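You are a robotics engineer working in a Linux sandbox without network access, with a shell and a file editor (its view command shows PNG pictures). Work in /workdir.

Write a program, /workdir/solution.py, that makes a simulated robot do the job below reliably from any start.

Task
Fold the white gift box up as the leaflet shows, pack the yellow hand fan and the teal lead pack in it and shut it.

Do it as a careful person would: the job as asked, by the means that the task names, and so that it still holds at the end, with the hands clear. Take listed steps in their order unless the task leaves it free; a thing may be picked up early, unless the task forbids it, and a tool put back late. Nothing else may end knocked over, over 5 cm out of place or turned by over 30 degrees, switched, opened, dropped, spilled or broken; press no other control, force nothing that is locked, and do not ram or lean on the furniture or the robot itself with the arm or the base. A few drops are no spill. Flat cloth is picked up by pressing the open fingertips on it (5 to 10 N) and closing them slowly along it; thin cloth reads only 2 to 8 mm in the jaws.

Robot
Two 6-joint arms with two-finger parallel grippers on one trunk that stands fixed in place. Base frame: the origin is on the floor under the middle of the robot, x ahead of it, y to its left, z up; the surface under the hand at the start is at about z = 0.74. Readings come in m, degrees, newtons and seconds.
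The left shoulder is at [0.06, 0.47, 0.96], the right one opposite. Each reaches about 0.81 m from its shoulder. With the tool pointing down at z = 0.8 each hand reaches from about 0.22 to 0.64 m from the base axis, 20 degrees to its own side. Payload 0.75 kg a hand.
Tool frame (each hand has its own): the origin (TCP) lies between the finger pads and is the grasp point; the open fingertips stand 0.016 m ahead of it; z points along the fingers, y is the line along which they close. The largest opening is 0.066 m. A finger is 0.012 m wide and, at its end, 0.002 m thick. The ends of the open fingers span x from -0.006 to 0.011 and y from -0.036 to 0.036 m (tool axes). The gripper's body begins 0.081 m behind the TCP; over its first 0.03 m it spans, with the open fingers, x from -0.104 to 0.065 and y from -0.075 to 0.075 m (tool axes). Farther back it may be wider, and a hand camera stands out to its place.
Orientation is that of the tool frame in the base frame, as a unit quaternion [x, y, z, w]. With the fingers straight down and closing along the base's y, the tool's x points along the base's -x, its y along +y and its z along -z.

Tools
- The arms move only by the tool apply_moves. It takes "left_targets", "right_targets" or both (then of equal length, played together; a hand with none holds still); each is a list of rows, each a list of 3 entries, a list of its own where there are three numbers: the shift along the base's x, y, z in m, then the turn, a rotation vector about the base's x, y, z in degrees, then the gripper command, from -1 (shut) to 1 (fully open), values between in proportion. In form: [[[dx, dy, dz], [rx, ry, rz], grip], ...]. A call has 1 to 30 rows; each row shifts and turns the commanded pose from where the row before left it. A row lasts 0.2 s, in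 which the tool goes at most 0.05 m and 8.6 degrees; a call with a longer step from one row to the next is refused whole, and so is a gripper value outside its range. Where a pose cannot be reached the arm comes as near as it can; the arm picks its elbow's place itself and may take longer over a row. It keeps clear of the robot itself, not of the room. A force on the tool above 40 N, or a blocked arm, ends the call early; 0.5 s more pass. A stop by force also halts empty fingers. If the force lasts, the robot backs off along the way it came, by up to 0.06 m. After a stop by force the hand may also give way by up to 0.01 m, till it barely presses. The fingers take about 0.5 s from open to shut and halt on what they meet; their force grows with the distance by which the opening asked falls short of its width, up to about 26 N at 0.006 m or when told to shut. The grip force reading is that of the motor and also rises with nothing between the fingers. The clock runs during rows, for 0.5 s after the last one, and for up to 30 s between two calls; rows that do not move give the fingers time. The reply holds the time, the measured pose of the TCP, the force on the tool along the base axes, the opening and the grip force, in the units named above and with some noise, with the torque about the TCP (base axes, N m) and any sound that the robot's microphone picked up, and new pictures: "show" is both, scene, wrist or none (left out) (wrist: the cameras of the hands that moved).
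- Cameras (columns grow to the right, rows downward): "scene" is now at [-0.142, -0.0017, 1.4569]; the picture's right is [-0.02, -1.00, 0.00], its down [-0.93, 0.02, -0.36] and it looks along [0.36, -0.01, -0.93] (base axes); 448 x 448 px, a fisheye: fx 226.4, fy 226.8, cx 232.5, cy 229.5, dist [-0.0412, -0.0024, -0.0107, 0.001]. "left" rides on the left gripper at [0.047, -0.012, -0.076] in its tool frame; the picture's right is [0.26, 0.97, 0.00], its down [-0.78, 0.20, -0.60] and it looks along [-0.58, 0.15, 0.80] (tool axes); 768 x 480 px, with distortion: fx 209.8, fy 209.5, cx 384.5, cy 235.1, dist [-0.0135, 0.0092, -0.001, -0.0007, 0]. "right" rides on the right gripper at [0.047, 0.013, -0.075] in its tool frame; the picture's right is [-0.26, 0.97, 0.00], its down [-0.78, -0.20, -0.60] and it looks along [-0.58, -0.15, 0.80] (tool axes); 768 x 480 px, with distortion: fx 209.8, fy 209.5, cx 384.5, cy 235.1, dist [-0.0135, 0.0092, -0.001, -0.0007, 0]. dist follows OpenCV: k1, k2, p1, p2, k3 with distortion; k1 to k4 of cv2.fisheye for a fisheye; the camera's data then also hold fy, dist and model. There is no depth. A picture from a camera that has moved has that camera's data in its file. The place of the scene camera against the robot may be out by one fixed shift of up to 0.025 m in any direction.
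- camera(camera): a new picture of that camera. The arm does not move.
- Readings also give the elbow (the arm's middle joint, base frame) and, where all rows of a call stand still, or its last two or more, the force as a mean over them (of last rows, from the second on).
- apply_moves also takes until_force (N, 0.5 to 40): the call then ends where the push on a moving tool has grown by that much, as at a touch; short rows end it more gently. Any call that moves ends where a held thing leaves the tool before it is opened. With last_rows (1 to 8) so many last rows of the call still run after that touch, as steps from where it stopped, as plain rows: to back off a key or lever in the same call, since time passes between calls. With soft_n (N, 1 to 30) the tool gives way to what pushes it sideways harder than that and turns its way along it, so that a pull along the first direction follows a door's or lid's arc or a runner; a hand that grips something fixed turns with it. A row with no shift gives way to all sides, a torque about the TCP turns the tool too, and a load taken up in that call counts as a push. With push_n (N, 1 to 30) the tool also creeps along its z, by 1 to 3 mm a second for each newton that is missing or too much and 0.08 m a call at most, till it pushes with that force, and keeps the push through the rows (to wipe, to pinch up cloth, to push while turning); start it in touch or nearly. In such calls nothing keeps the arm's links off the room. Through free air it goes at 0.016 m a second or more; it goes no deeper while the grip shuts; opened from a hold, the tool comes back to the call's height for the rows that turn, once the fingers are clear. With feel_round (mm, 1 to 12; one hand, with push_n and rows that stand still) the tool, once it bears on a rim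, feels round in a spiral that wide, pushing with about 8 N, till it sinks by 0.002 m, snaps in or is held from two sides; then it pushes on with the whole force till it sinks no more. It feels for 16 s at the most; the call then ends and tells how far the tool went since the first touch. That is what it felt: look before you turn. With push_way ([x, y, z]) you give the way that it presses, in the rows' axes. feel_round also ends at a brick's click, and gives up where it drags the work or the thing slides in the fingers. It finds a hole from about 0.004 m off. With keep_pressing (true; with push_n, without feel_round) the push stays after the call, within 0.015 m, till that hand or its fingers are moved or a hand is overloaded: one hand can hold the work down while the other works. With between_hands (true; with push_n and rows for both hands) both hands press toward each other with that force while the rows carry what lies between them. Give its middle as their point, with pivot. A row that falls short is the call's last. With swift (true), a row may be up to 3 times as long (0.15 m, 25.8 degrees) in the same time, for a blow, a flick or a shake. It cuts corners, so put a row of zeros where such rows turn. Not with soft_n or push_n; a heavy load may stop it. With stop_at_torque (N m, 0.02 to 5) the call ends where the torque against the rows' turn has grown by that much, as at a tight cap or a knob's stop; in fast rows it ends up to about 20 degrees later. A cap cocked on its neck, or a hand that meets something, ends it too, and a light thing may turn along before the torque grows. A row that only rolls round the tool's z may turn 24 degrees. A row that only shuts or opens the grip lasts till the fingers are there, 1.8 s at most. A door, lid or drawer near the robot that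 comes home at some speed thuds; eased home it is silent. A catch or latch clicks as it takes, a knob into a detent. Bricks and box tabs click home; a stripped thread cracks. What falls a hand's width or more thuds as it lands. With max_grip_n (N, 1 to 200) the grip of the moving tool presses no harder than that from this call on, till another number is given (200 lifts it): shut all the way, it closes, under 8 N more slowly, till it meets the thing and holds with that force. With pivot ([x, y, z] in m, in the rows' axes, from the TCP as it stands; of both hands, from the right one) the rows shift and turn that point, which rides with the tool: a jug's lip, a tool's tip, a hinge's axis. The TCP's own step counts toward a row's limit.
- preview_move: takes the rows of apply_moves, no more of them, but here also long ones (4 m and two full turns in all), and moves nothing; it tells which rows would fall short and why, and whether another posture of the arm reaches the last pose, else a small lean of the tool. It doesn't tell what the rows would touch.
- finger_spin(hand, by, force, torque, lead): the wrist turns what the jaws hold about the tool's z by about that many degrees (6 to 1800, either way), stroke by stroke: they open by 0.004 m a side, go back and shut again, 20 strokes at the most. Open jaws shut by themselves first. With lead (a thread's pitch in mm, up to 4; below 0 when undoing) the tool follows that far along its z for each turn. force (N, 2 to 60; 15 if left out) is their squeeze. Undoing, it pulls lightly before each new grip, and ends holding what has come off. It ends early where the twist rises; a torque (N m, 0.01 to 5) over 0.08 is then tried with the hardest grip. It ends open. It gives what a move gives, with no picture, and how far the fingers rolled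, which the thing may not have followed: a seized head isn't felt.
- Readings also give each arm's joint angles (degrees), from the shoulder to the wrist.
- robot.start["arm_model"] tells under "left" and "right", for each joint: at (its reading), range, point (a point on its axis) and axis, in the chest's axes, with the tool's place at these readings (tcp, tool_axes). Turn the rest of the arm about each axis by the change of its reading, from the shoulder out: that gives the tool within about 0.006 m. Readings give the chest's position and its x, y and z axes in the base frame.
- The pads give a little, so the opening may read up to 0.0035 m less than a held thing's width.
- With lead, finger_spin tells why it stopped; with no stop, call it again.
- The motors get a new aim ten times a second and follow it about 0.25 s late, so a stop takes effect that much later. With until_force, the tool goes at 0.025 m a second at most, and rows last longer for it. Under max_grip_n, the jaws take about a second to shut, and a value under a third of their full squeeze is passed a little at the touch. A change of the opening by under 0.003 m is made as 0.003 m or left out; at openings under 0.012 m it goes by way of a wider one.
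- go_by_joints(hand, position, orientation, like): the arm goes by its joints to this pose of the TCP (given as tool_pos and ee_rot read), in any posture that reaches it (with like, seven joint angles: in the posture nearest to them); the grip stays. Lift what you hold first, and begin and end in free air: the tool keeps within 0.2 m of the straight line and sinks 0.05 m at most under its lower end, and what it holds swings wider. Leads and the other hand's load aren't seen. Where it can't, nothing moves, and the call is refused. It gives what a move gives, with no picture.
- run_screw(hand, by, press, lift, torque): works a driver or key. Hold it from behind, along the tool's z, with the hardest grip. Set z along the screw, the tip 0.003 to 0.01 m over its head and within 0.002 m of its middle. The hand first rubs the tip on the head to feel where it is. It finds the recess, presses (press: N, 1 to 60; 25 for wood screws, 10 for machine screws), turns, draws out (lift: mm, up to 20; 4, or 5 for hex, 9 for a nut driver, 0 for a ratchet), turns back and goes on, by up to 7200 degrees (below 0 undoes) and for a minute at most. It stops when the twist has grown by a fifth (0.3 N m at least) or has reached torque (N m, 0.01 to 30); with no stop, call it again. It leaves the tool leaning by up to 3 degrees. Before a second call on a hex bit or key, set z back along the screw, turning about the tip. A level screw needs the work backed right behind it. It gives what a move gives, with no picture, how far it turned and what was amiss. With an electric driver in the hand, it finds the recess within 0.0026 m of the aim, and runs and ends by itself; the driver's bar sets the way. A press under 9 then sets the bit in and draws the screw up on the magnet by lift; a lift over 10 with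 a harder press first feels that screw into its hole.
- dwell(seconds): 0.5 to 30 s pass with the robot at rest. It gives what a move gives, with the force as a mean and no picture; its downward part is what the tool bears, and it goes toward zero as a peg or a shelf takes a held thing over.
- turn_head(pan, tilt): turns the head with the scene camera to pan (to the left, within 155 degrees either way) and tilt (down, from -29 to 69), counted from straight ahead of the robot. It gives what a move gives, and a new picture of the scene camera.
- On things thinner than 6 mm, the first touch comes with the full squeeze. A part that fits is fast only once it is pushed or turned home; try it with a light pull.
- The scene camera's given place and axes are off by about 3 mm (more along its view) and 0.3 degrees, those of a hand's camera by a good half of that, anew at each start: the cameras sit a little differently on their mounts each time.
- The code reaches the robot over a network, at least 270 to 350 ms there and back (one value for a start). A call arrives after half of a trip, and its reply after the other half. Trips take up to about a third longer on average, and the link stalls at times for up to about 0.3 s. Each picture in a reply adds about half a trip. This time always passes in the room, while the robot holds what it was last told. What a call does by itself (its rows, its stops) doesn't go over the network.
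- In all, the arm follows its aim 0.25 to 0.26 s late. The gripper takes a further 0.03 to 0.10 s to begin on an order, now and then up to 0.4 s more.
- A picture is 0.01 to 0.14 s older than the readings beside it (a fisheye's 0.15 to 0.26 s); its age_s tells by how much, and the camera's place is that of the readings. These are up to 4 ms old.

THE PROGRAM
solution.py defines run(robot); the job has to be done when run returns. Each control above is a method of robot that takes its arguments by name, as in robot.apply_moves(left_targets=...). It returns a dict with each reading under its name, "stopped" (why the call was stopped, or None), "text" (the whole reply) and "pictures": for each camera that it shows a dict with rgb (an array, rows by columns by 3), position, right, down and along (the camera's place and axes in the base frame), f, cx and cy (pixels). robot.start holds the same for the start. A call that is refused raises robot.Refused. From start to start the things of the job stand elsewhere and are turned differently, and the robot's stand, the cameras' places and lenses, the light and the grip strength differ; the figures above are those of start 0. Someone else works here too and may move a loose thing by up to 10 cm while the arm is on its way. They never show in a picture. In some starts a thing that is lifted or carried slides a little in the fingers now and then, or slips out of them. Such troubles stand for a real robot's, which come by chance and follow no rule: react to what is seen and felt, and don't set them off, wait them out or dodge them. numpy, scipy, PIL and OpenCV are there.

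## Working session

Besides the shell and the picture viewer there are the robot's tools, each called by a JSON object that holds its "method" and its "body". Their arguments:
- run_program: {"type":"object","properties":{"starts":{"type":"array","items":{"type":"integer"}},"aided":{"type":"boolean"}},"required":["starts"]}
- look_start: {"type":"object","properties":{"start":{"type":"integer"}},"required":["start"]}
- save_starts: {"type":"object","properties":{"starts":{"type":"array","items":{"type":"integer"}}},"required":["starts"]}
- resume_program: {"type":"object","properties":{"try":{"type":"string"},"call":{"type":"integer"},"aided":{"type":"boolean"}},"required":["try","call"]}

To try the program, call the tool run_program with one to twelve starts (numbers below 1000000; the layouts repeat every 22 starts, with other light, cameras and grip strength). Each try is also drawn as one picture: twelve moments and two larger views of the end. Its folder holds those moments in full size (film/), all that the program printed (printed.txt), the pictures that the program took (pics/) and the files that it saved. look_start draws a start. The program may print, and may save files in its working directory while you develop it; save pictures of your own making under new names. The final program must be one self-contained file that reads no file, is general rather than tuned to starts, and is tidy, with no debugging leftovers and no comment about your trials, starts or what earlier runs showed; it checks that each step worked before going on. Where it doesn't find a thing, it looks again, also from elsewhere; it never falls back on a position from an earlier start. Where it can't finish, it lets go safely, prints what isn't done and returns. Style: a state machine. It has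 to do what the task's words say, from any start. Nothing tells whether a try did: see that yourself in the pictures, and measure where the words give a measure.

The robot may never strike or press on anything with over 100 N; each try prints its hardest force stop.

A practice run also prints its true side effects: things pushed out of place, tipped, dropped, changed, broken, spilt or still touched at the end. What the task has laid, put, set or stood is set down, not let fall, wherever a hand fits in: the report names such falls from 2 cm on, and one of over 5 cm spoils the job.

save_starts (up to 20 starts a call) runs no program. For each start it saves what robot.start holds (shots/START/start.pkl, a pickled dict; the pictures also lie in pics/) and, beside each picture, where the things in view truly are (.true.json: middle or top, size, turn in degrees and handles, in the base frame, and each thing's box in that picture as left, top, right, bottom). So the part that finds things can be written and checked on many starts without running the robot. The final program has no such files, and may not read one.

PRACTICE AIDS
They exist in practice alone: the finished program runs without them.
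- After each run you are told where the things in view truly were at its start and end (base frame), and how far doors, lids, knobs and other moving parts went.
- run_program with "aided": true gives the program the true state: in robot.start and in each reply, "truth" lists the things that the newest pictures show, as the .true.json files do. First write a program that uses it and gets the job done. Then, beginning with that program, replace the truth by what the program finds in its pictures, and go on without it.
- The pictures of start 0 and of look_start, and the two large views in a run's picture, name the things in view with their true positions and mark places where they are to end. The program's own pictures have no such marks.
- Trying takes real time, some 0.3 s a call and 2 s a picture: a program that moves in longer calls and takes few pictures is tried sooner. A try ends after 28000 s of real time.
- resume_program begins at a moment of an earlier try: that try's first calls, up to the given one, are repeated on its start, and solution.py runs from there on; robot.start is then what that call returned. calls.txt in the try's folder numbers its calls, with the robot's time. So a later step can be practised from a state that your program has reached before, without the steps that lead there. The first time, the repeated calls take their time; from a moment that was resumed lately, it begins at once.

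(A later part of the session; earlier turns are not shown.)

```bash
cd /workdir; ./mr b1
```

```text
(no output)
```

{"method": "run_program", "body": {"starts": [38,39,40,41,42,43], "aided": true}}

```text
start 38: the program ran to its end; ended at 758 s after 334 calls; force stops 0; side effects: none; picture: runs/076_start38/film.png
truly, at the start (base frame, m): white gift box middle [0.283, -0.063, 0.741], turned -94.0 degrees; yellow hand fan middle [0.38, 0.341, 0.774], turned -58.0 degrees; white gift box inside top [0.287, -0.063, 0.742], turned -94.0 degrees; teal lead pack middle [0.405, -0.329, 0.751], turned -14.0 degrees; white gift box left back ear middle [0.381, 0.07, 0.741], turned to 0.0 degrees (shut 90.0, open 0.0); white gift box left outer wall middle [0.294, 0.093, 0.741], turned to -0.0 degrees (shut 90.0, open 0.0); white gift box left wall top middle [0.296, 0.133, 0.741], turned to 0.0 degrees (shut 90.0, open 0.0); white gift box left inner wall middle [0.299, 0.172, 0.741], turned to 0.0 degrees (shut 90.0, open 0.0); white gift box left lid wing middle [0.473, 0.063, 0.741], turned to 0.0 degrees (shut 90.0, open 0.0); white gift box left front ear middle [0.203, 0.083, 0.741], turned to -0.0 degrees (shut 90.0, open 0.0); white gift box back wall middle [0.374, -0.069, 0.741], turned to -0.0 degrees (shut 90.0, open 0.0); white gift box lid middle [0.463, -0.075, 0.741], turned to -0.0 degrees (shut 90.0, open 0.0); white gift box front wall middle [0.192, -0.057, 0.741], turned to -0.0 degrees (shut 90.0, open 0.0); white gift box right back ear middle [0.362, -0.208, 0.741], turned to 0.0 degrees (shut 90.0, open 0.0); white gift box right outer wall middle [0.272, -0.218, 0.741], turned to -0.0 degrees (shut 90.0, open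 0.0); white gift box right wall top middle [0.269, -0.258, 0.741], turned to 0.0 degrees (shut 90.0, open 0.0)
truly, at the end (base frame, m): white gift box left wall top middle [0.379, 0.115, 0.816], turned to 86.2 degrees (shut 90.0, open 0.0); white gift box right wall top middle [0.381, -0.118, 0.816], turned to 94.4 degrees (shut 90.0, open 0.0); white gift box left lid wing middle [0.381, 0.105, 0.786], turned to 97.4 degrees (shut 90.0, open 0.0); white gift box left outer wall middle [0.379, 0.117, 0.779], turned to 89.7 degrees (shut 90.0, open 0.0); white gift box right lid wing middle [0.383, -0.111, 0.786], turned to 90.9 degrees (shut 90.0, open 0.0); white gift box left inner wall middle [0.379, 0.112, 0.779], turned to 93.2 degrees (shut 90.0, open 0.0); white gift box right outer wall middle [0.381, -0.12, 0.779], turned to 89.7 degrees (shut 90.0, open 0.0); white gift box right inner wall middle [0.381, -0.115, 0.779], turned to 85.5 degrees (shut 90.0, open 0.0); white gift box lid middle [0.381, -0.001, 0.814], turned to 91.5 degrees (shut 90.0, open 0.0); white gift box back wall middle [0.433, -0.001, 0.779], turned to 90.8 degrees (shut 90.0, open 0.0); white gift box front wall middle [0.327, -0.002, 0.778], turned to 89.4 degrees (shut 90.0, open 0.0); gift box leaflet middle [0.724, -0.032, 0.873], turned -90.0 degrees
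truly, parts that move: white gift box left back ear turns from 90 (shut) to 0 (open) degrees: 0 at the start, -75.3 to 151.6 on the way, 89.5 at the end; white gift box left outer wall turns from 90 (shut) to 0 (open) degrees: -0 at the start, -0.5 to 90.3 on the way, 89.7 at the end; white gift box left wall top turns from 90 (shut) to 0 (open) degrees: 0 at the start, -3.4 to 88.6 on the way, 86.2 at the end; white gift box left inner wall turns from 90 (shut) to 0 (open) degrees: 0 at the start, 0 to 107.3 on the way, 93.2 at the end; white gift box left lid wing turns from 90 (shut) to 0 (open) degrees: 0 at the start, 0 to 172 on the way, 97.4 at the end; white gift box left front ear turns from 90 (shut) to 0 (open) degrees: -0 at the start, -74.6 to 164.1 on the way, 89.5 at the end; white gift box back wall turns from 90 (shut) to 0 (open) degrees: -0 at the start, -0 to 165.7 on the way, 90.8 at the end; white gift box lid turns from 90 (shut) to 0 (open) degrees: -0 at the start, -140 to 91.5 on the way, 91.5 at the end
Done: the box is folded, packed and shut.
n334 real 1095 (380, -1, 1.0, 0) lid=92

start 39: the program ran to its end; ended at 765 s after 328 calls; force stops 0; side effects: none; picture: runs/076_start39/film.png
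truly, at the start (base frame, m): white gift box middle [0.281, 0.018, 0.741], turned -100.0 degrees; yellow hand fan middle [0.514, 0.338, 0.774], turned -45.0 degrees; white gift box inside top [0.285, 0.018, 0.742], turned -100.0 degrees; teal lead pack middle [0.49, -0.233, 0.751], turned 69.0 degrees; white gift box right back ear middle [0.345, -0.134, 0.741], turned to 0.0 degrees (shut 90.0, open 0.0); white gift box right outer wall middle [0.254, -0.135, 0.741], turned to -0.0 degrees (shut 90.0, open 0.0); white gift box left wall top middle [0.314, 0.211, 0.741], turned to 0.0 degrees (shut 90.0, open 0.0); white gift box left back ear middle [0.393, 0.141, 0.741], turned to 0.0 degrees (shut 90.0, open 0.0); white gift box left outer wall middle [0.307, 0.172, 0.741], turned to -0.0 degrees (shut 90.0, open 0.0); white gift box left inner wall middle [0.321, 0.25, 0.741], turned to 0.0 degrees (shut 90.0, open 0.0); white gift box right lid wing middle [0.436, -0.149, 0.741], turned to 0.0 degrees (shut 90.0, open 0.0); white gift box back wall middle [0.371, 0.003, 0.741], turned to -0.0 degrees (shut 90.0, open 0.0); white gift box right wall top middle [0.248, -0.175, 0.741], turned to 0.0 degrees (shut 90.0, open 0.0); white gift box right inner wall middle [0.241, -0.213, 0.741], turned to 0.0 degrees (shut 90.0, open 0.0); white gift box lid middle [0.459, -0.012, 0.741], turned to -0.0 degrees (shut 90.0, open 0.0); white gift box left lid wing middle [0.483, 0.124, 0.741], turned to 0.0 degrees (shut 90.0, open 0.0)
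truly, at the end (base frame, m): white gift box right wall top middle [0.375, -0.119, 0.816], turned to 96.1 degrees (shut 90.0, open 0.0); white gift box left wall top middle [0.381, 0.113, 0.816], turned to 89.6 degrees (shut 90.0, open 0.0); white gift box right lid wing middle [0.377, -0.111, 0.786], turned to 94.6 degrees (shut 90.0, open 0.0); white gift box left lid wing middle [0.382, 0.107, 0.786], turned to 90.6 degrees (shut 90.0, open 0.0); white gift box right outer wall middle [0.375, -0.122, 0.779], turned to 89.7 degrees (shut 90.0, open 0.0); white gift box left outer wall middle [0.381, 0.115, 0.779], turned to 89.7 degrees (shut 90.0, open 0.0); white gift box right inner wall middle [0.375, -0.117, 0.779], turned to 83.9 degrees (shut 90.0, open 0.0); white gift box left inner wall middle [0.381, 0.11, 0.779], turned to 89.8 degrees (shut 90.0, open 0.0); white gift box lid middle [0.378, -0.003, 0.814], turned to 91.5 degrees (shut 90.0, open 0.0); white gift box back wall middle [0.431, -0.004, 0.779], turned to 90.8 degrees (shut 90.0, open 0.0); white gift box front wall middle [0.324, -0.002, 0.778], turned to 89.4 degrees (shut 90.0, open 0.0); gift box leaflet middle [0.715, 0.006, 0.873], turned -92.0 degrees
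truly, parts that move: white gift box right back ear turns from 90 (shut) to 0 (open) degrees: 0 at the start, -73.1 to 150.9 on the way, 89.5 at the end; white gift box right outer wall turns from 90 (shut) to 0 (open) degrees: -0 at the start, -0 to 90.3 on the way, 89.7 at the end; white gift box left wall top turns from 90 (shut) to 0 (open) degrees: 0 at the start, -1.7 to 98.9 on the way, 89.6 at the end; white gift box left back ear turns from 90 (shut) to 0 (open) degrees: 0 at the start, -73.1 to 153.6 on the way, 89.5 at the end; white gift box left outer wall turns from 90 (shut) to 0 (open) degrees: -0 at the start, -0.5 to 90.3 on the way, 89.7 at the end; white gift box left inner wall turns from 90 (shut) to 0 (open) degrees: 0 at the start, -0.3 to 101.9 on the way, 89.8 at the end; white gift box right lid wing turns from 90 (shut) to 0 (open) degrees: 0 at the start, 0 to 172 on the way, 94.6 at the end; white gift box back wall turns from 90 (shut) to 0 (open) degrees: -0 at the start, -0 to 164.9 on the way, 90.8 at the end
Done: the box is folded, packed and shut.
n328 real 1096 (378, -3, -1.0, 0) lid=92

start 40: the program ran to its end; ended at 783 s after 341 calls; force stops 1, the hardest at 40 N; side effects: none; picture: runs/076_start40/film.png
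truly, at the start (base frame, m): white gift box middle [0.287, -0.013, 0.741], turned -96.0 degrees; yellow hand fan middle [0.45, 0.432, 0.774], turned -149.0 degrees; white gift box inside top [0.291, -0.013, 0.742], turned -96.0 degrees; teal lead pack middle [0.424, -0.341, 0.751], turned 107.0 degrees; white gift box right back ear middle [0.36, -0.162, 0.741], turned to 0.0 degrees (shut 90.0, open 0.0); white gift box right outer wall middle [0.27, -0.168, 0.741], turned to -0.0 degrees (shut 90.0, open 0.0); white gift box right wall top middle [0.265, -0.207, 0.741], turned to 0.0 degrees (shut 90.0, open 0.0); white gift box back wall middle [0.378, -0.023, 0.741], turned to -0.0 degrees (shut 90.0, open 0.0); white gift box right lid wing middle [0.452, -0.171, 0.741], turned to 0.0 degrees (shut 90.0, open 0.0); white gift box right inner wall middle [0.261, -0.246, 0.741], turned to 0.0 degrees (shut 90.0, open 0.0); white gift box right front ear middle [0.183, -0.142, 0.741], turned to -0.0 degrees (shut 90.0, open 0.0); white gift box left outer wall middle [0.305, 0.142, 0.741], turned to -0.0 degrees (shut 90.0, open 0.0); white gift box left wall top middle [0.31, 0.182, 0.741], turned to 0.0 degrees (shut 90.0, open 0.0); white gift box left back ear middle [0.392, 0.116, 0.741], turned to 0.0 degrees (shut 90.0, open 0.0); white gift box lid middle [0.467, -0.033, 0.741], turned to -0.0 degrees (shut 90.0, open 0.0); white gift box left inner wall middle [0.314, 0.221, 0.741], turned to 0.0 degrees (shut 90.0, open 0.0)
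truly, at the end (base frame, m): white gift box left wall top middle [0.375, 0.122, 0.816], turned to 89.1 degrees (shut 90.0, open 0.0); white gift box right wall top middle [0.386, -0.11, 0.816], turned to 94.4 degrees (shut 90.0, open 0.0); white gift box left lid wing middle [0.377, 0.113, 0.786], turned to 94.9 degrees (shut 90.0, open 0.0); white gift box right lid wing middle [0.387, -0.103, 0.786], turned to 92.6 degrees (shut 90.0, open 0.0); white gift box left outer wall middle [0.375, 0.124, 0.779], turned to 89.7 degrees (shut 90.0, open 0.0); white gift box right outer wall middle [0.386, -0.112, 0.779], turned to 89.7 degrees (shut 90.0, open 0.0); white gift box left inner wall middle [0.375, 0.119, 0.779], turned to 90.4 degrees (shut 90.0, open 0.0); white gift box right inner wall middle [0.386, -0.108, 0.779], turned to 85.7 degrees (shut 90.0, open 0.0); white gift box lid middle [0.381, 0.006, 0.814], turned to 91.5 degrees (shut 90.0, open 0.0); white gift box back wall middle [0.434, 0.008, 0.779], turned to 90.8 degrees (shut 90.0, open 0.0); white gift box front wall middle [0.327, 0.003, 0.778], turned to 89.4 degrees (shut 90.0, open 0.0); white gift box tuck flap middle [0.329, 0.003, 0.777], turned to 88.2 degrees (shut 90.0, open 0.0); gift box leaflet middle [0.724, 0.039, 0.873], turned -90.0 degrees; manual carton middle [0.7, -0.45, 0.795], turned -88.0 degrees
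truly, parts that move: white gift box right back ear turns from 90 (shut) to 0 (open) degrees: 0 at the start, -75.2 to 154.9 on the way, 89.5 at the end; white gift box right outer wall turns from 90 (shut) to 0 (open) degrees: -0 at the start, -0.2 to 90.3 on the way, 89.7 at the end; white gift box right wall top turns from 90 (shut) to 0 (open) degrees: 0 at the start, -1.9 to 102.3 on the way, 94.4 at the end; white gift box back wall turns from 90 (shut) to 0 (open) degrees: -0 at the start, -0 to 165.4 on the way, 90.8 at the end; white gift box right lid wing turns from 90 (shut) to 0 (open) degrees: 0 at the start, 0 to 172 on the way, 92.6 at the end; white gift box right inner wall turns from 90 (shut) to 0 (open) degrees: 0 at the start, -0.1 to 106.8 on the way, 85.7 at the end; white gift box right front ear turns from 90 (shut) to 0 (open) degrees: -0 at the start, -75.1 to 159.2 on the way, 89.5 at the end; white gift box left outer wall turns from 90 (shut) to 0 (open) degrees: -0 at the start, -0.5 to 90.3 on the way, 89.7 at the end
Done: the box is folded, packed and shut.
n341 real 1066 (381, 6, 3.0, 0) lid=92

start 41: the program ran to its end; ended at 776 s after 342 calls; force stops 0; side effects: none; picture: runs/076_start41/film.png
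truly, at the start (base frame, m): white gift box middle [0.329, -0.056, 0.741], turned -66.0 degrees; yellow hand fan middle [0.431, 0.339, 0.774], turned 126.0 degrees; white gift box inside top [0.333, -0.054, 0.742], turned -66.0 degrees; teal lead pack middle [0.32, -0.406, 0.751], turned 152.0 degrees; white gift box right inner wall middle [0.427, -0.27, 0.741], turned to 0.0 degrees (shut 90.0, open 0.0); white gift box right wall top middle [0.41, -0.234, 0.741], turned to 0.0 degrees (shut 90.0, open 0.0); white gift box right outer wall middle [0.394, -0.198, 0.741], turned to -0.0 degrees (shut 90.0, open 0.0); white gift box left back ear middle [0.353, 0.108, 0.741], turned to 0.0 degrees (shut 90.0, open 0.0); white gift box right back ear middle [0.468, -0.146, 0.741], turned to 0.0 degrees (shut 90.0, open 0.0); white gift box left outer wall middle [0.265, 0.086, 0.741], turned to -0.0 degrees (shut 90.0, open 0.0); white gift box left wall top middle [0.248, 0.122, 0.741], turned to 0.0 degrees (shut 90.0, open 0.0); white gift box left lid wing middle [0.437, 0.145, 0.741], turned to 0.0 degrees (shut 90.0, open 0.0); white gift box left inner wall middle [0.232, 0.158, 0.741], turned to 0.0 degrees (shut 90.0, open 0.0); white gift box right front ear middle [0.306, -0.22, 0.741], turned to -0.0 degrees (shut 90.0, open 0.0); white gift box back wall middle [0.412, -0.018, 0.741], turned to -0.0 degrees (shut 90.0, open 0.0); white gift box right lid wing middle [0.551, -0.107, 0.741], turned to 0.0 degrees (shut 90.0, open 0.0)
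truly, at the end (base frame, m): white gift box right wall top middle [0.384, -0.117, 0.816], turned to 95.2 degrees (shut 90.0, open 0.0); white gift box left wall top middle [0.385, 0.116, 0.816], turned to 88.4 degrees (shut 90.0, open 0.0); white gift box right lid wing middle [0.385, -0.108, 0.786], turned to 94.4 degrees (shut 90.0, open 0.0); white gift box right outer wall middle [0.384, -0.119, 0.779], turned to 89.7 degrees (shut 90.0, open 0.0); white gift box right inner wall middle [0.384, -0.114, 0.779], turned to 84.8 degrees (shut 90.0, open 0.0); white gift box left lid wing middle [0.387, 0.108, 0.786], turned to 92.9 degrees (shut 90.0, open 0.0); white gift box left outer wall middle [0.385, 0.118, 0.779], turned to 89.7 degrees (shut 90.0, open 0.0); white gift box left inner wall middle [0.385, 0.113, 0.779], turned to 91.0 degrees (shut 90.0, open 0.0); white gift box lid middle [0.385, 0.0, 0.814], turned to 91.5 degrees (shut 90.0, open 0.0); white gift box back wall middle [0.438, -0.001, 0.779], turned to 90.8 degrees (shut 90.0, open 0.0); white gift box front wall middle [0.331, 0.0, 0.778], turned to 89.4 degrees (shut 90.0, open 0.0); gift box leaflet middle [0.77, 0.021, 0.873], turned -90.0 degrees
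truly, parts that move: white gift box right inner wall turns from 90 (shut) to 0 (open) degrees: 0 at the start, -0.1 to 101.9 on the way, 84.8 at the end; white gift box right wall top turns from 90 (shut) to 0 (open) degrees: 0 at the start, -1.7 to 95.5 on the way, 95.2 at the end; white gift box right outer wall turns from 90 (shut) to 0 (open) degrees: -0 at the start, -0.1 to 90.4 on the way, 89.7 at the end; white gift box left back ear turns from 90 (shut) to 0 (open) degrees: 0 at the start, -74.2 to 152.8 on the way, 89.5 at the end; white gift box right back ear turns from 90 (shut) to 0 (open) degrees: 0 at the start, -74.2 to 152.9 on the way, 89.5 at the end; white gift box left outer wall turns from 90 (shut) to 0 (open) degrees: -0 at the start, -0.1 to 90.2 on the way, 89.7 at the end; white gift box left wall top turns from 90 (shut) to 0 (open) degrees: 0 at the start, -1.8 to 95.1 on the way, 88.4 at the end; white gift box left lid wing turns from 90 (shut) to 0 (open) degrees: 0 at the start, 0 to 172 on the way, 92.9 at the end
Done: the box is folded, packed and shut.
n342 real 1049 (385, 0, 0.0, 0) lid=92

start 42: the program ran to its end; ended at 882 s after 395 calls; force stops 0; side effects: none; picture: runs/076_start42/film.png
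truly, at the start (base frame, m): white gift box middle [0.282, -0.07, 0.741], turned -114.0 degrees; yellow hand fan middle [0.406, 0.406, 0.774], turned -71.0 degrees; white gift box inside top [0.285, -0.072, 0.742], turned -114.0 degrees; teal lead pack middle [0.278, -0.391, 0.751], turned -70.0 degrees; white gift box left wall top middle [0.361, 0.109, 0.741], turned to 0.0 degrees (shut 90.0, open 0.0); white gift box left inner wall middle [0.377, 0.145, 0.741], turned to 0.0 degrees (shut 90.0, open 0.0); white gift box left outer wall middle [0.345, 0.073, 0.741], turned to -0.0 degrees (shut 90.0, open 0.0); white gift box left front ear middle [0.257, 0.094, 0.741], turned to -0.0 degrees (shut 90.0, open 0.0); white gift box left back ear middle [0.42, 0.022, 0.741], turned to 0.0 degrees (shut 90.0, open 0.0); white gift box back wall middle [0.365, -0.107, 0.741], turned to -0.0 degrees (shut 90.0, open 0.0); white gift box right back ear middle [0.307, -0.234, 0.741], turned to 0.0 degrees (shut 90.0, open 0.0); white gift box right outer wall middle [0.219, -0.213, 0.741], turned to -0.0 degrees (shut 90.0, open 0.0); white gift box lid middle [0.447, -0.143, 0.741], turned to -0.0 degrees (shut 90.0, open 0.0); white gift box right lid wing middle [0.391, -0.27, 0.741], turned to 0.0 degrees (shut 90.0, open 0.0); white gift box right wall top middle [0.202, -0.249, 0.741], turned to 0.0 degrees (shut 90.0, open 0.0); white gift box front wall middle [0.199, -0.033, 0.741], turned to -0.0 degrees (shut 90.0, open 0.0)
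truly, at the end (base frame, m): white gift box middle [0.37, 0.012, 0.741], turned -88.0 degrees; yellow hand fan middle [0.376, 0.01, 0.786], turned 91.0 degrees; white gift box inside top [0.374, 0.012, 0.742], turned -88.0 degrees; teal lead pack middle [0.374, 0.063, 0.753], turned 3.0 degrees; white gift box left lid wing middle [0.387, 0.122, 0.865], turned to 92.2 degrees (shut 90.0, open 0.0); white gift box right lid wing middle [0.393, -0.097, 0.865], turned to 90.8 degrees (shut 90.0, open 0.0); white gift box right wall top middle [0.374, -0.104, 0.816], turned to 94.7 degrees (shut 90.0, open 0.0); white gift box left wall top middle [0.367, 0.128, 0.816], turned to 87.6 degrees (shut 90.0, open 0.0); white gift box right outer wall middle [0.374, -0.106, 0.779], turned to 89.7 degrees (shut 90.0, open 0.0); white gift box left outer wall middle [0.367, 0.131, 0.779], turned to 89.7 degrees (shut 90.0, open 0.0); white gift box left inner wall middle [0.367, 0.126, 0.779], turned to 91.8 degrees (shut 90.0, open 0.0); white gift box tuck flap middle [0.379, 0.012, 0.922], turned to 81.9 degrees (shut 90.0, open 0.0); white gift box lid middle [0.418, 0.014, 0.868], turned to 5.0 degrees (shut 90.0, open 0.0); white gift box back wall middle [0.424, 0.014, 0.779], turned to 90.4 degrees (shut 90.0, open 0.0); white gift box front wall middle [0.317, 0.011, 0.778], turned to 89.5 degrees (shut 90.0, open 0.0); gift box leaflet middle [0.711, 0.029, 0.873], turned -92.0 degrees
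truly, parts that move: white gift box left wall top turns from 90 (shut) to 0 (open) degrees: 0 at the start, -1.5 to 95.7 on the way, 87.6 at the end; white gift box left inner wall turns from 90 (shut) to 0 (open) degrees: 0 at the start, -0.4 to 107.3 on the way, 91.8 at the end; white gift box left outer wall turns from 90 (shut) to 0 (open) degrees: -0 at the start, -0.2 to 90.3 on the way, 89.7 at the end; white gift box left front ear turns from 90 (shut) to 0 (open) degrees: -0 at the start, -75.6 to 165.9 on the way, 89.5 at the end; white gift box left back ear turns from 90 (shut) to 0 (open) degrees: 0 at the start, -71.1 to 153.6 on the way, 89.5 at the end; white gift box back wall turns from 90 (shut) to 0 (open) degrees: -0 at the start, -0 to 164.6 on the way, 90.4 at the end; white gift box right back ear turns from 90 (shut) to 0 (open) degrees: 0 at the start, -71.1 to 153.5 on the way, 89.5 at the end; white gift box right outer wall turns from 90 (shut) to 0 (open) degrees: -0 at the start, -0 to 90.3 on the way, 89.7 at the end
Trouble in "tuck the flap in": the lid is stuck.
Trouble in "tuck the flap in": the lid is stuck.
Trouble in "tuck the flap in": the lid is stuck.
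Trouble in "tuck the flap in": the lid is stuck.
Not done: tuck the flap in, press the lid shut.
n395 real 1266 (370, 12, 2.0, 0) lid=5

start 43: the program ran to its end; ended at 711 s after 312 calls; force stops 0; side effects: none; picture: runs/076_start43/film.png
truly, at the start (base frame, m): white gift box middle [0.286, -0.005, 0.741], turned -113.0 degrees; yellow hand fan middle [0.313, 0.425, 0.774], turned 110.0 degrees; white gift box inside top [0.289, -0.007, 0.742], turned -113.0 degrees; teal lead pack middle [0.352, -0.41, 0.751], turned -48.0 degrees; white gift box right lid wing middle [0.398, -0.203, 0.741], turned to 0.0 degrees (shut 90.0, open 0.0); white gift box right back ear middle [0.313, -0.169, 0.741], turned to 0.0 degrees (shut 90.0, open 0.0); white gift box left outer wall middle [0.347, 0.138, 0.741], turned to -0.0 degrees (shut 90.0, open 0.0); white gift box left wall top middle [0.362, 0.175, 0.741], turned to 0.0 degrees (shut 90.0, open 0.0); white gift box left front ear middle [0.258, 0.158, 0.741], turned to -0.0 degrees (shut 90.0, open 0.0); white gift box left inner wall middle [0.378, 0.211, 0.741], turned to 0.0 degrees (shut 90.0, open 0.0); white gift box lid middle [0.452, -0.076, 0.741], turned to -0.0 degrees (shut 90.0, open 0.0); white gift box left back ear middle [0.422, 0.088, 0.741], turned to 0.0 degrees (shut 90.0, open 0.0); white gift box tuck flap middle [0.532, -0.11, 0.741], turned to -0.0 degrees (shut 90.0, open 0.0); white gift box right outer wall middle [0.225, -0.149, 0.741], turned to -0.0 degrees (shut 90.0, open 0.0); white gift box back wall middle [0.369, -0.041, 0.741], turned to -0.0 degrees (shut 90.0, open 0.0); white gift box right inner wall middle [0.194, -0.221, 0.741],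 turned to 0.0 degrees (shut 90.0, open 0.0)
truly, at the end (base frame, m): white gift box right wall top middle [0.374, -0.122, 0.816], turned to 94.6 degrees (shut 90.0, open 0.0); white gift box left wall top middle [0.377, 0.111, 0.816], turned to 88.3 degrees (shut 90.0, open 0.0); white gift box left lid wing middle [0.378, 0.105, 0.786], turned to 89.3 degrees (shut 90.0, open 0.0); white gift box right lid wing middle [0.375, -0.113, 0.786], turned to 95.4 degrees (shut 90.0, open 0.0); white gift box right outer wall middle [0.374, -0.124, 0.779], turned to 89.7 degrees (shut 90.0, open 0.0); white gift box left outer wall middle [0.377, 0.113, 0.779], turned to 89.7 degrees (shut 90.0, open 0.0); white gift box right inner wall middle [0.374, -0.119, 0.779], turned to 85.4 degrees (shut 90.0, open 0.0); white gift box left inner wall middle [0.377, 0.108, 0.779], turned to 91.1 degrees (shut 90.0, open 0.0); white gift box lid middle [0.375, -0.006, 0.814], turned to 91.5 degrees (shut 90.0, open 0.0); white gift box back wall middle [0.428, -0.006, 0.779], turned to 90.8 degrees (shut 90.0, open 0.0); white gift box front wall middle [0.321, -0.005, 0.778], turned to 89.4 degrees (shut 90.0, open 0.0); white gift box tuck flap middle [0.324, -0.005, 0.777], turned to 88.2 degrees (shut 90.0, open 0.0); gift box leaflet middle [0.712, -0.01, 0.873], turned -90.0 degrees
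truly, parts that move: white gift box right lid wing turns from 90 (shut) to 0 (open) degrees: 0 at the start, 0 to 172 on the way, 95.4 at the end; white gift box right back ear turns from 90 (shut) to 0 (open) degrees: 0 at the start, -54.7 to 152.6 on the way, 89.5 at the end; white gift box left outer wall turns from 90 (shut) to 0 (open) degrees: -0 at the start, -0.7 to 90.3 on the way, 89.7 at the end; white gift box left wall top turns from 90 (shut) to 0 (open) degrees: 0 at the start, -3.4 to 94.9 on the way, 88.3 at the end; white gift box left front ear turns from 90 (shut) to 0 (open) degrees: -0 at the start, -75.8 to 165.3 on the way, 89.5 at the end; white gift box left inner wall turns from 90 (shut) to 0 (open) degrees: 0 at the start, 0 to 107.5 on the way, 91.1 at the end; white gift box lid turns from 90 (shut) to 0 (open) degrees: -0 at the start, -140 to 91.5 on the way, 91.5 at the end; white gift box left back ear turns from 90 (shut) to 0 (open) degrees: 0 at the start, -54.6 to 153.2 on the way, 89.5 at the end
Done: the box is folded, packed and shut.
n312 real 1026 (375, -6, -1.0, 0) lid=92
```

```bash
cd /workdir; sed -n '/== pack the hand fan/,$p' runs/076_start42/dbg.txt | cut -c1-175 | head -105
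```

```text
== pack the hand fan 260 t610
  . seen hand fan left 0.71 [416.3 453.3   0.8] err [ 0.8 -2.2]
#263 take<pack l e[0 0 0] | 
  . seen hand fan left 0.68 [417.  453.2   0.6] err [ 1.5 -2.3]
#265 take<pack l e[-2 -1 -2] w33.5 | fan=(419,456,774,-1,0)
#266 bear<fetch l e[-1 -1 -2] w33.5 | fan=(419,456,791,-1,1)
#267 bear<fetch l e[-1  3 -1] w33.5 | fan=(387,281,792,91,1)
#268 bear<pack l e[-1  1 -4] w33.5 | fan=(405,16,885,90,12)
#269 settle<pack l e[-1  0 -4] w33.5 | 
#270 bear<pack l e[-1  1 -1] w33.5 | fan=(406,15,804,91,11)
#271 bear<lower l e[1 0 0] w33.5 | fan=(407,15,798,91,12)
#272 bear<lower l e[1 0 0] w33.5 | fan=(407,15,792,91,12)
#273 bear<lower l e[1 0 0] w33.5 | fan=(407,15,787,91,12)
#274 release<pack l e[ 1  0 -1] | 
#275 release<pack l e[ 0 -1  5] | 
  insp(197+12433* 197+12436) 278 t648 [397.  10.   2.] err [ 0.2 -0.8 -0.5] lid=-83/-83 lw=95/81 rw=97/88
== fold the wings in 278 t648
#280 fold_wings l e[1 2 0] r e[0 2 0] | back=91 box=(402,15,3.0,0) fan=(409,16,786,92,11) lid=-68 lw=162 pack=(406,67,753,4,0) rw=159
#281 fold_wings l e[2 2 2] r e[2 1 1] | box=(384,6,1.0,0) fan=(389,7,786,90,11) pack=(388,58,753,2,0)
#282 fold_wings l e[2 1 0] r e[1 1 0] | lid=-37
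#283 unclamp_wi<fold_wings l e[ 1 -1  1] | lw=93
  look(373) 285 t668 [378.   3.   1.] err [-1.8  0.3  0. ] lid=-35/-37 lw=90/93 rw=160/159
== swing the lid over 285 t668
#286 swing_lid l e[ 0 -1  1] | 
#287 swing_lid l e[ 1  1 -4] w0.8 | box=(381,5,0.0,1) fan=(387,7,787,89,11) pack=(386,57,754,1,1)
#288 unclamp_wi<swing_lid r e[1 0 1] | box=(383,6,1.0,0) rw=91
#289 hold_rim<swing_lid r e[ 1  0 -1] | front=90 pack=(388,58,753,2,0)
#290 hold_rim<swing_lid r e[-3  0 -5] | flap=2 ri=88 rt=93
#291 swing_lid l e[-1  0 -2] w0.8 | flap=15 lid=-13
#292 swing_lid l e[ 0  0 -1] w0.8 | fan=(389,5,787,88,12) flap=44 lid=8
#293 swing_lid l e[ 0  2 -2] w0.8 | flap=69 lid=23 pack=(390,56,753,1,0)
#294 swing_lid l e[-1  1 -2] w0.8 | box=(385,4,0.0,0) flap=91 lid=32
#295 swing_lid l e[ 0  1 -4] w0.8 | flap=68 lid=24
#296 swing_lid l e[ 0  1 -3] w0.8 | flap=52 lid=17
#297 swing_lid l e[-1  0 -2] | flap=46 lid=9
== tuck the flap in 297 t699
  look(320) 300 t699 [379.   0.  -1.] err [-2.9 -0.2 -1.2] lid=8/9 flap=51/46 lw=90/93 rw=90/91
#301 tuck_flap l e[-1  1 -5] | 
#302 settle<tuck_flap l e[ 1 -1  3] | 
#303 tuck_flap l e[ 0  1 -4] | flap=49 lid=11
#304 tuck_flap l e[-1  1 -1] | lid=14
#305 tuck_flap l e[-1  1 -3] | lid=26
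#306 tuck_flap l e[ 0  3 -2] | flap=52 lid=36
#307 tuck_flap l e[ 2  4 -5] | flap=77 lid=38
#308 tuck_flap l e[ 4  6 -4] | back=89 flap=97 lid=41
#309 tuck_flap l e[ 6  6 -6] | flap=117
  . roof 126 125
#310 tuck_flap l e[4 2 5] | flap=119
#311 tuck_flap l e[ 9  2 10] | flap=122
#312 tuck_flap l e[13  2 16] | flap=126
  . roof 128 130
>> Trouble in "tuck the flap in": the lid is stuck.
#315 back_off<regroup l e[-2  1  0] r e[-1 -2  2] | box=(385,6,2.0,0) fan=(390,5,786,90,11) flap=116 lid=36 pack=(388,57,753,3,0) ri=86 rw=93
#316 back_off<regroup l e[-2  1 -3] r e[ 2 -2  1] | back=91 flap=79 lid=25 rw=91
#317 travel<back_off | flap=74
  insp(377+9947 262+9399 528+15897*) 321 t737 [382.   3.   2.] err [ 0.2 -0.9  0.1] lid=13/12 flap=66/74 lw=95/93 rw=89/91
== return to the lid 321 t737
#322 hold_rim<return_to_ r e[1 0 0] | lid=12
#323 hold_rim<return_to_ r e[-4  2 -5] | fan=(389,6,788,91,12) pack=(387,58,755,3,1)
== tuck the flap in 323 t749
  look(372) 326 t749 [379.   2.   2.] err [-1.3 -1.1 -1.1] lid=13/12 flap=68/74 lw=95/93 rw=89/91
#327 tuck_flap l e[ 0  1 -3] | box=(383,7,3.0,0)
#328 tuck_flap l e[ 0  0 -1] | 
#329 tuck_flap l e[-2  0 -1] | 
#330 tuck_flap l e[0 1 0] | fan=(388,6,786,91,12) lid=16
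#331 tuck_flap l e[ 1  3 -1] | flap=76 lid=23 pack=(385,58,753,4,0)
#332 tuck_flap l e[ 2  3 -4] | flap=92 lid=26
#333 tuck_flap l e[ 7  9 -7] | flap=111
#334 tuck_flap l e[10  8 -6] | flap=127 lid=30
  . roof 123 128
#335 tuck_flap l e[1 1 2] | flap=125 lid=37
#336 tuck_flap l e[6 2 5] | flap=129
#337 tuck_flap l e[11  3 12] | flap=132
  . roof 131 133
>> Trouble in "tuck the flap in": the lid is stuck.
  !! 339 stopped (left hand): the held thing left the tool; the commanded pose is now the measured one []
#340 back_off<regroup l e[1 0 1] r e[1 0 3] | back=88 flap=125 lid=35 rw=93
#341 back_off<regroup l e[  0   1 -13] r e[1 1 2] | back=91 flap=90 lid=30 rw=91
#342 travel<back_off l e[ -1   3 -13] | box=(377,13,0.0,0) fan=(382,12,786,88,11) flap=79 lid=12 pack=(382,64,753,1,0)
#343 settle<travel l e[ -1   3 -12] | 
  insp(330+8693 221+10869 485+14788*) 346 t785 [374.   9.  -0.] err [ 0.9 -0.6 -0.2] lid=12/12 flap=76/79 lw=90/92 rw=91/90
== return to the lid 346 t785
#347 hold_rim<return_to_ r e[0 1 0] | 
#348 hold_rim<return_to_ r e[-4  2 -5] | pack=(382,64,755,1,1)
== tuck the flap in 348 t796
  look(353) 351 t796 [373.   9.  -0.] err [ 0.3 -1.2 -0.3] lid=11/12 flap=77/79 lw=90/92 rw=91/90
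#352 tuck_flap l e[ 1  1 -9] | 
#353 settle<tuck_flap l e[ 1  2 -7] | pack=(381,64,753,1,0)
#354 tuck_flap l e[ 1  0 -4] | fan=(380,12,786,88,11)
#355 tuck_flap l e[ 0  0 -3] | 
#356 tuck_flap l e[ 1  0 -2] | lid=20
#357 tuck_flap l e[ 3  2 -3] | flap=81 lid=26
#358 tuck_flap l e[ 4  3 -6] | flap=93 lid=29
#359 tuck_flap l e[ 8  6 -8] | flap=112 lid=31
#360 tuck_flap l e[11  7 -9] | flap=130
  . roof 123 131
#361 tuck_flap l e[ 3  0 -1] | flap=133 lid=38
#362 tuck_flap l e[8 0 3] | flap=135
#363 tuck_flap l e[12  0  9] | flap=138
  . roof 132 138
>> Trouble in "tuck the flap in": the lid is stuck.
#366 back_off<regroup l e[ 1 -1  9] r e[ 0 -2  0] | back=89 box=(374,13,1.0,0) flap=128 lid=26 pack=(379,64,753,2,0)
#367 back_off<regroup l e[ 2 -1  8] r e[ 0 -2 -3] | fan=(379,11,786,90,11) flap=87 lid=20 pack=(377,63,753,3,0)
#368 travel<back_off l e[-1 -1  7] | flap=82 lid=5
  insp(372+9135 526+17589* 511+17607) 372 t834 [371.   8.   1.] err [ 1.1 -0.6  0.2] flap=95/82 lw=90/92 rw=93/91
```

```bash
cd /workdir; for s in 38 39 40 41 43; do echo -n "$s: "; grep "roof" runs/076_start$s/dbg.txt | awk '{printf "(%s %s) ",$3,$4}'; grep "survey " runs/076_start$s/dbg.txt | grep gauge | cut -c1-16 | tr -d '\n'; grep "look(" runs/076_start$s/dbg.txt | tail -1 | cut -c1-110; done; grep -h "insp" runs/076_start40/dbg.txt | cut -c1-190; grep -h "seen" runs/076_start4[01]/dbg.txt | cut -c1-90; grep -c MISSED runs/076*/dbg.txt;  grep -h "MISSED" runs/076*/dbg.txt | sort | uniq -c; grep -h '!!' runs/076*/dbg.txt | grep -v click
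```

```text
38: (123 120) (145 122)   survey 1533 [2  look(356) 333 t753 [375.   5.   1.] err [-0.2  1.  -0.7] lid=114/92 flap=90/88 lw=90/97 rw=90/91
39: (122 118) (144 120)   survey 1566 [2  look(326) 327 t759 [381.  -1.  -2.] err [ 0.4 -0.7 -0.7] lid=112/92 flap=90/88 lw=90/91 rw=90/95
40: (120 117) (149 122)   survey 1585 [2  look(350) 340 t778 [384.   4.   3.] err [-1.1  0.9  0.1] lid=87/92 flap=90/88 lw=90/95 rw=90/93
41: (119 116) (145 119)   survey 1686 [3  look(307) 341 t771 [382.  -6.  -1.] err [ 0.3 -0.6 -0.9] lid=113/92 flap=90/88 lw=90/93 rw=90/94
43: (122 120) (144 123)   survey 1576 [2  look(342) 311 t706 [380.  -2.  -1.] err [0.8 1.1 0.2] lid=108/92 flap=90/88 lw=90/89 rw=90/95
  insp(135+7818* 134+7818) 44 t89 [292. -15.  -6.] err [ 0.2  0.7 -0.1] 
  insp(134+8267* 134+8267) 64 t136 [292.   1.  -1.] err [-1.7  0.6  0.8] rw=90/88
  insp(109+7669* 107+7669) 68 t145 [292.   1.  -0.] err [-1.   0.6  0.9] rw=89/88
  insp(249+19548* 249+19546) 107 t234 [392.   0.   0.] err [-0.4 -0.8  0.6] back=81/80 lid=-83/-83 lbe=-37/-38 lw=87/82 rbe=-29/-30 rw=77/71
  insp(99+7465* 99+7468) 111 t244 [393.  -1.  -0.] err [-1.  -0.9  0.2] back=81/82 lid=-84/-83 lbe=-37/-36 lw=79/82 rbe=-28/-30 rw=77/71
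  insp(306+19006* 306+19007 254+18466) 127 t284 [397.  -1.   3.] err [-1.  -0.4  0.1] front=91/92 back=83/83 lid=-83/-82 lfe=-38/-39 lbe=-37/-38 lw=83/81 rfe=-39/-39 rbe=-29/-30 rw=77/72
  insp(290+18548* 288+18529 232+18060) 138 t320 [397.  -5.   5.] err [-0.6 -1.   1. ] front=91/92 back=80/81 lid=-89/-89 lfe=-38/-39 lbe=84/80 lw=83/82 rfe=-38/-39 rbe=79/82 rw=90/90
  insp(280+18344* 281+18344 250+18244) 149 t354 [396.  -5.   5.] err [-0.7 -0.5  0.9] front=87/87 back=76/78 lid=-88/-89 lfe=71/68 lbe=82/80 lw=82/82 rfe=72/67 rbe=81/82 rw=89/90
  insp(287+18231* 284+18223 282+18228) 155 t373 [395.   2.   4.] err [-1.6 -0.2  0.8] front=88/89 back=74/76 lid=-86/-89 lfe=88/89 lbe=82/79 lw=81/81 rfe=88/84 rbe=80/81 rw=89/90
  insp(151+7599* 151+7598) 158 t383 [394.   3.   4.] err [-2.5  0.3  0.6] front=88/89 back=74/75 lid=-85/-86 lfe=90/89 lbe=82/79 lw=81/81 rfe=88/84 rbe=80/81 rw=89/90
  insp(229+17564* 229+17564) 202 t478 [394.  -0.   3.] err [-1.7  0.6  0.7] lid=-85/-86 lw=87/81 rfe=86/84 rbe=73/82 rw=91/90
  insp(120+8163* 120+8163) 205 t486 [394.  -1.   3.] err [-1.2 -0.6  0.7] lid=-86/-85 lw=85/81 rfe=85/84 rbe=74/82 rw=91/90
  insp(204+15743* 204+15746) 249 t585 [392.  -1.   4.] err [-1.1  0.   0.9] lid=-86/-85 lw=91/81 rw=95/89
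  insp(204+14829* 204+14829) 269 t623 [393.  -1.   4.] err [-1.7  0.2  0.9] lid=-86/-85 lw=91/81 rw=95/89
  insp(207+13029* 207+13029) 288 t663 [393.  -1.   4.] err [-1.8  0.   0.9] lid=-86/-85 lw=94/81 rw=95/89
  insp(293+5503* 294+5503 292+5530) 337 t770 [384.   3.   3.] err [-1.8 -0.1  0.2] lid=76/92 flap=90/88 lw=90/95 rw=90/93
  . seen lead pack scene 0.66 [ 433.  -344.7  107.4] err [ 4.5 -1. ]
  . seen lead pack left 0.07 [401.7 675.4 179.6] err [ -26.7 1019.1]
  . seen lead pack right 0.72 [ 428.9 -344.5  108. ] err [ 0.5 -0.7]
  . seen lead pack right 0.74 [ 427.6 -342.6  107.1] err [-0.8  1.1]
  . seen lead pack right 0.74 [ 427.3 -341.9  107.1] err [-1.2  1.8]
  . seen hand fan scene 0.71 [460.  431.4 209.9] err [5.6 2.1]
  . seen hand fan left 0.83 [460.6 433.6 211.9] err [6.2 4.4]
  . seen hand fan right 0.00 None 
  . seen hand fan left 1.05 [456.4 432.9 212. ] err [2.  3.6]
  . seen hand fan left 1.50 [456.3 432.7 211.7] err [1.9 3.4]
  . seen lead pack right 0.75 [ 420.4 -374.9  180. ] err [0.  0.8]
  . seen lead pack right 0.76 [ 420.6 -375.    -0.8] err [0.2 0.7]
  . seen hand fan left 0.89 [421.3 455.5 180.8] err [3.9 2.2]
  . seen hand fan left 1.49 [420.2 455.2 180.3] err [2.7 1.9]
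  . seen lead pack scene 0.70 [ 321.5 -412.9  152.7] err [ 5.1 -1.8]
  . seen lead pack left 0.02 [342.7 625.7 179.6] err [  26.3 1036.9]
  . seen lead pack right 0.87 [ 312.9 -409.8  -27.7] err [-3.5  1.4]
  . seen hand fan scene 0.77 [430.5 328.2 126.1] err [ 3.1 -5.6]
  . seen hand fan left 0.58 [435.4 328.7 126.4] err [ 8.  -5.1]
  . seen hand fan right 0.00 None 
  . seen hand fan left 1.40 [430.1 332.1 125.1] err [ 2.7 -1.7]
  . seen hand fan left 1.44 [430.  332.3 125. ] err [ 2.5 -1.5]
  . seen lead pack right 0.88 [ 312.6 -409.5  151.8] err [-3.9  1.7]
  . seen lead pack right 0.87 [ 312.1 -409.4  151.8] err [-4.3  1.8]
  . seen hand fan left 1.11 [420.8 456.6 179.9] err [5.3 0.8]
  . seen hand fan left 1.42 [420.1 457.  179.7] err [4.7 1.2]
runs/076_start38/dbg.txt:3
runs/076_start39/dbg.txt:4
runs/076_start40/dbg.txt:3
runs/076_start41/dbg.txt:6
runs/076_start42/dbg.txt:4
runs/076_start43/dbg.txt:2
      5   . MISSED scoop<crease_sid
     12   . MISSED scoop<crease_win
      5   . MISSED scoop<fold_front
  !! 197 stopped in row 5 (left hand): the held thing left the tool; the commanded pose is now the measured one []
  !! 182 stopped in row 5 (left hand): the held thing left the tool; the commanded pose is now the measured one []
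  !! 187 stopped in row 3 (left hand): the held thing left the tool; the commanded pose is now the measured one []
  !! 218 stopped in row 2 (right hand): the force on the tool passed its limit at 40 N (the readings are from after the stop); the commanded pose is now the measured one []
  !! 234 stopped in row 1 (right hand): the held thing left the tool; the commanded pose is now the measured one []
  !! 321 stopped in row 4 (left hand): the held thing left the tool; the commanded pose is now the measured one []
  !! 339 stopped (left hand): the held thing left the tool; the commanded pose is now the measured one []
  !! 390 stopped (left hand): the held thing left the tool; the commanded pose is now the measured one []
  !! 174 stopped in row 5 (left hand): the held thing left the tool; the commanded pose is now the measured one []
```

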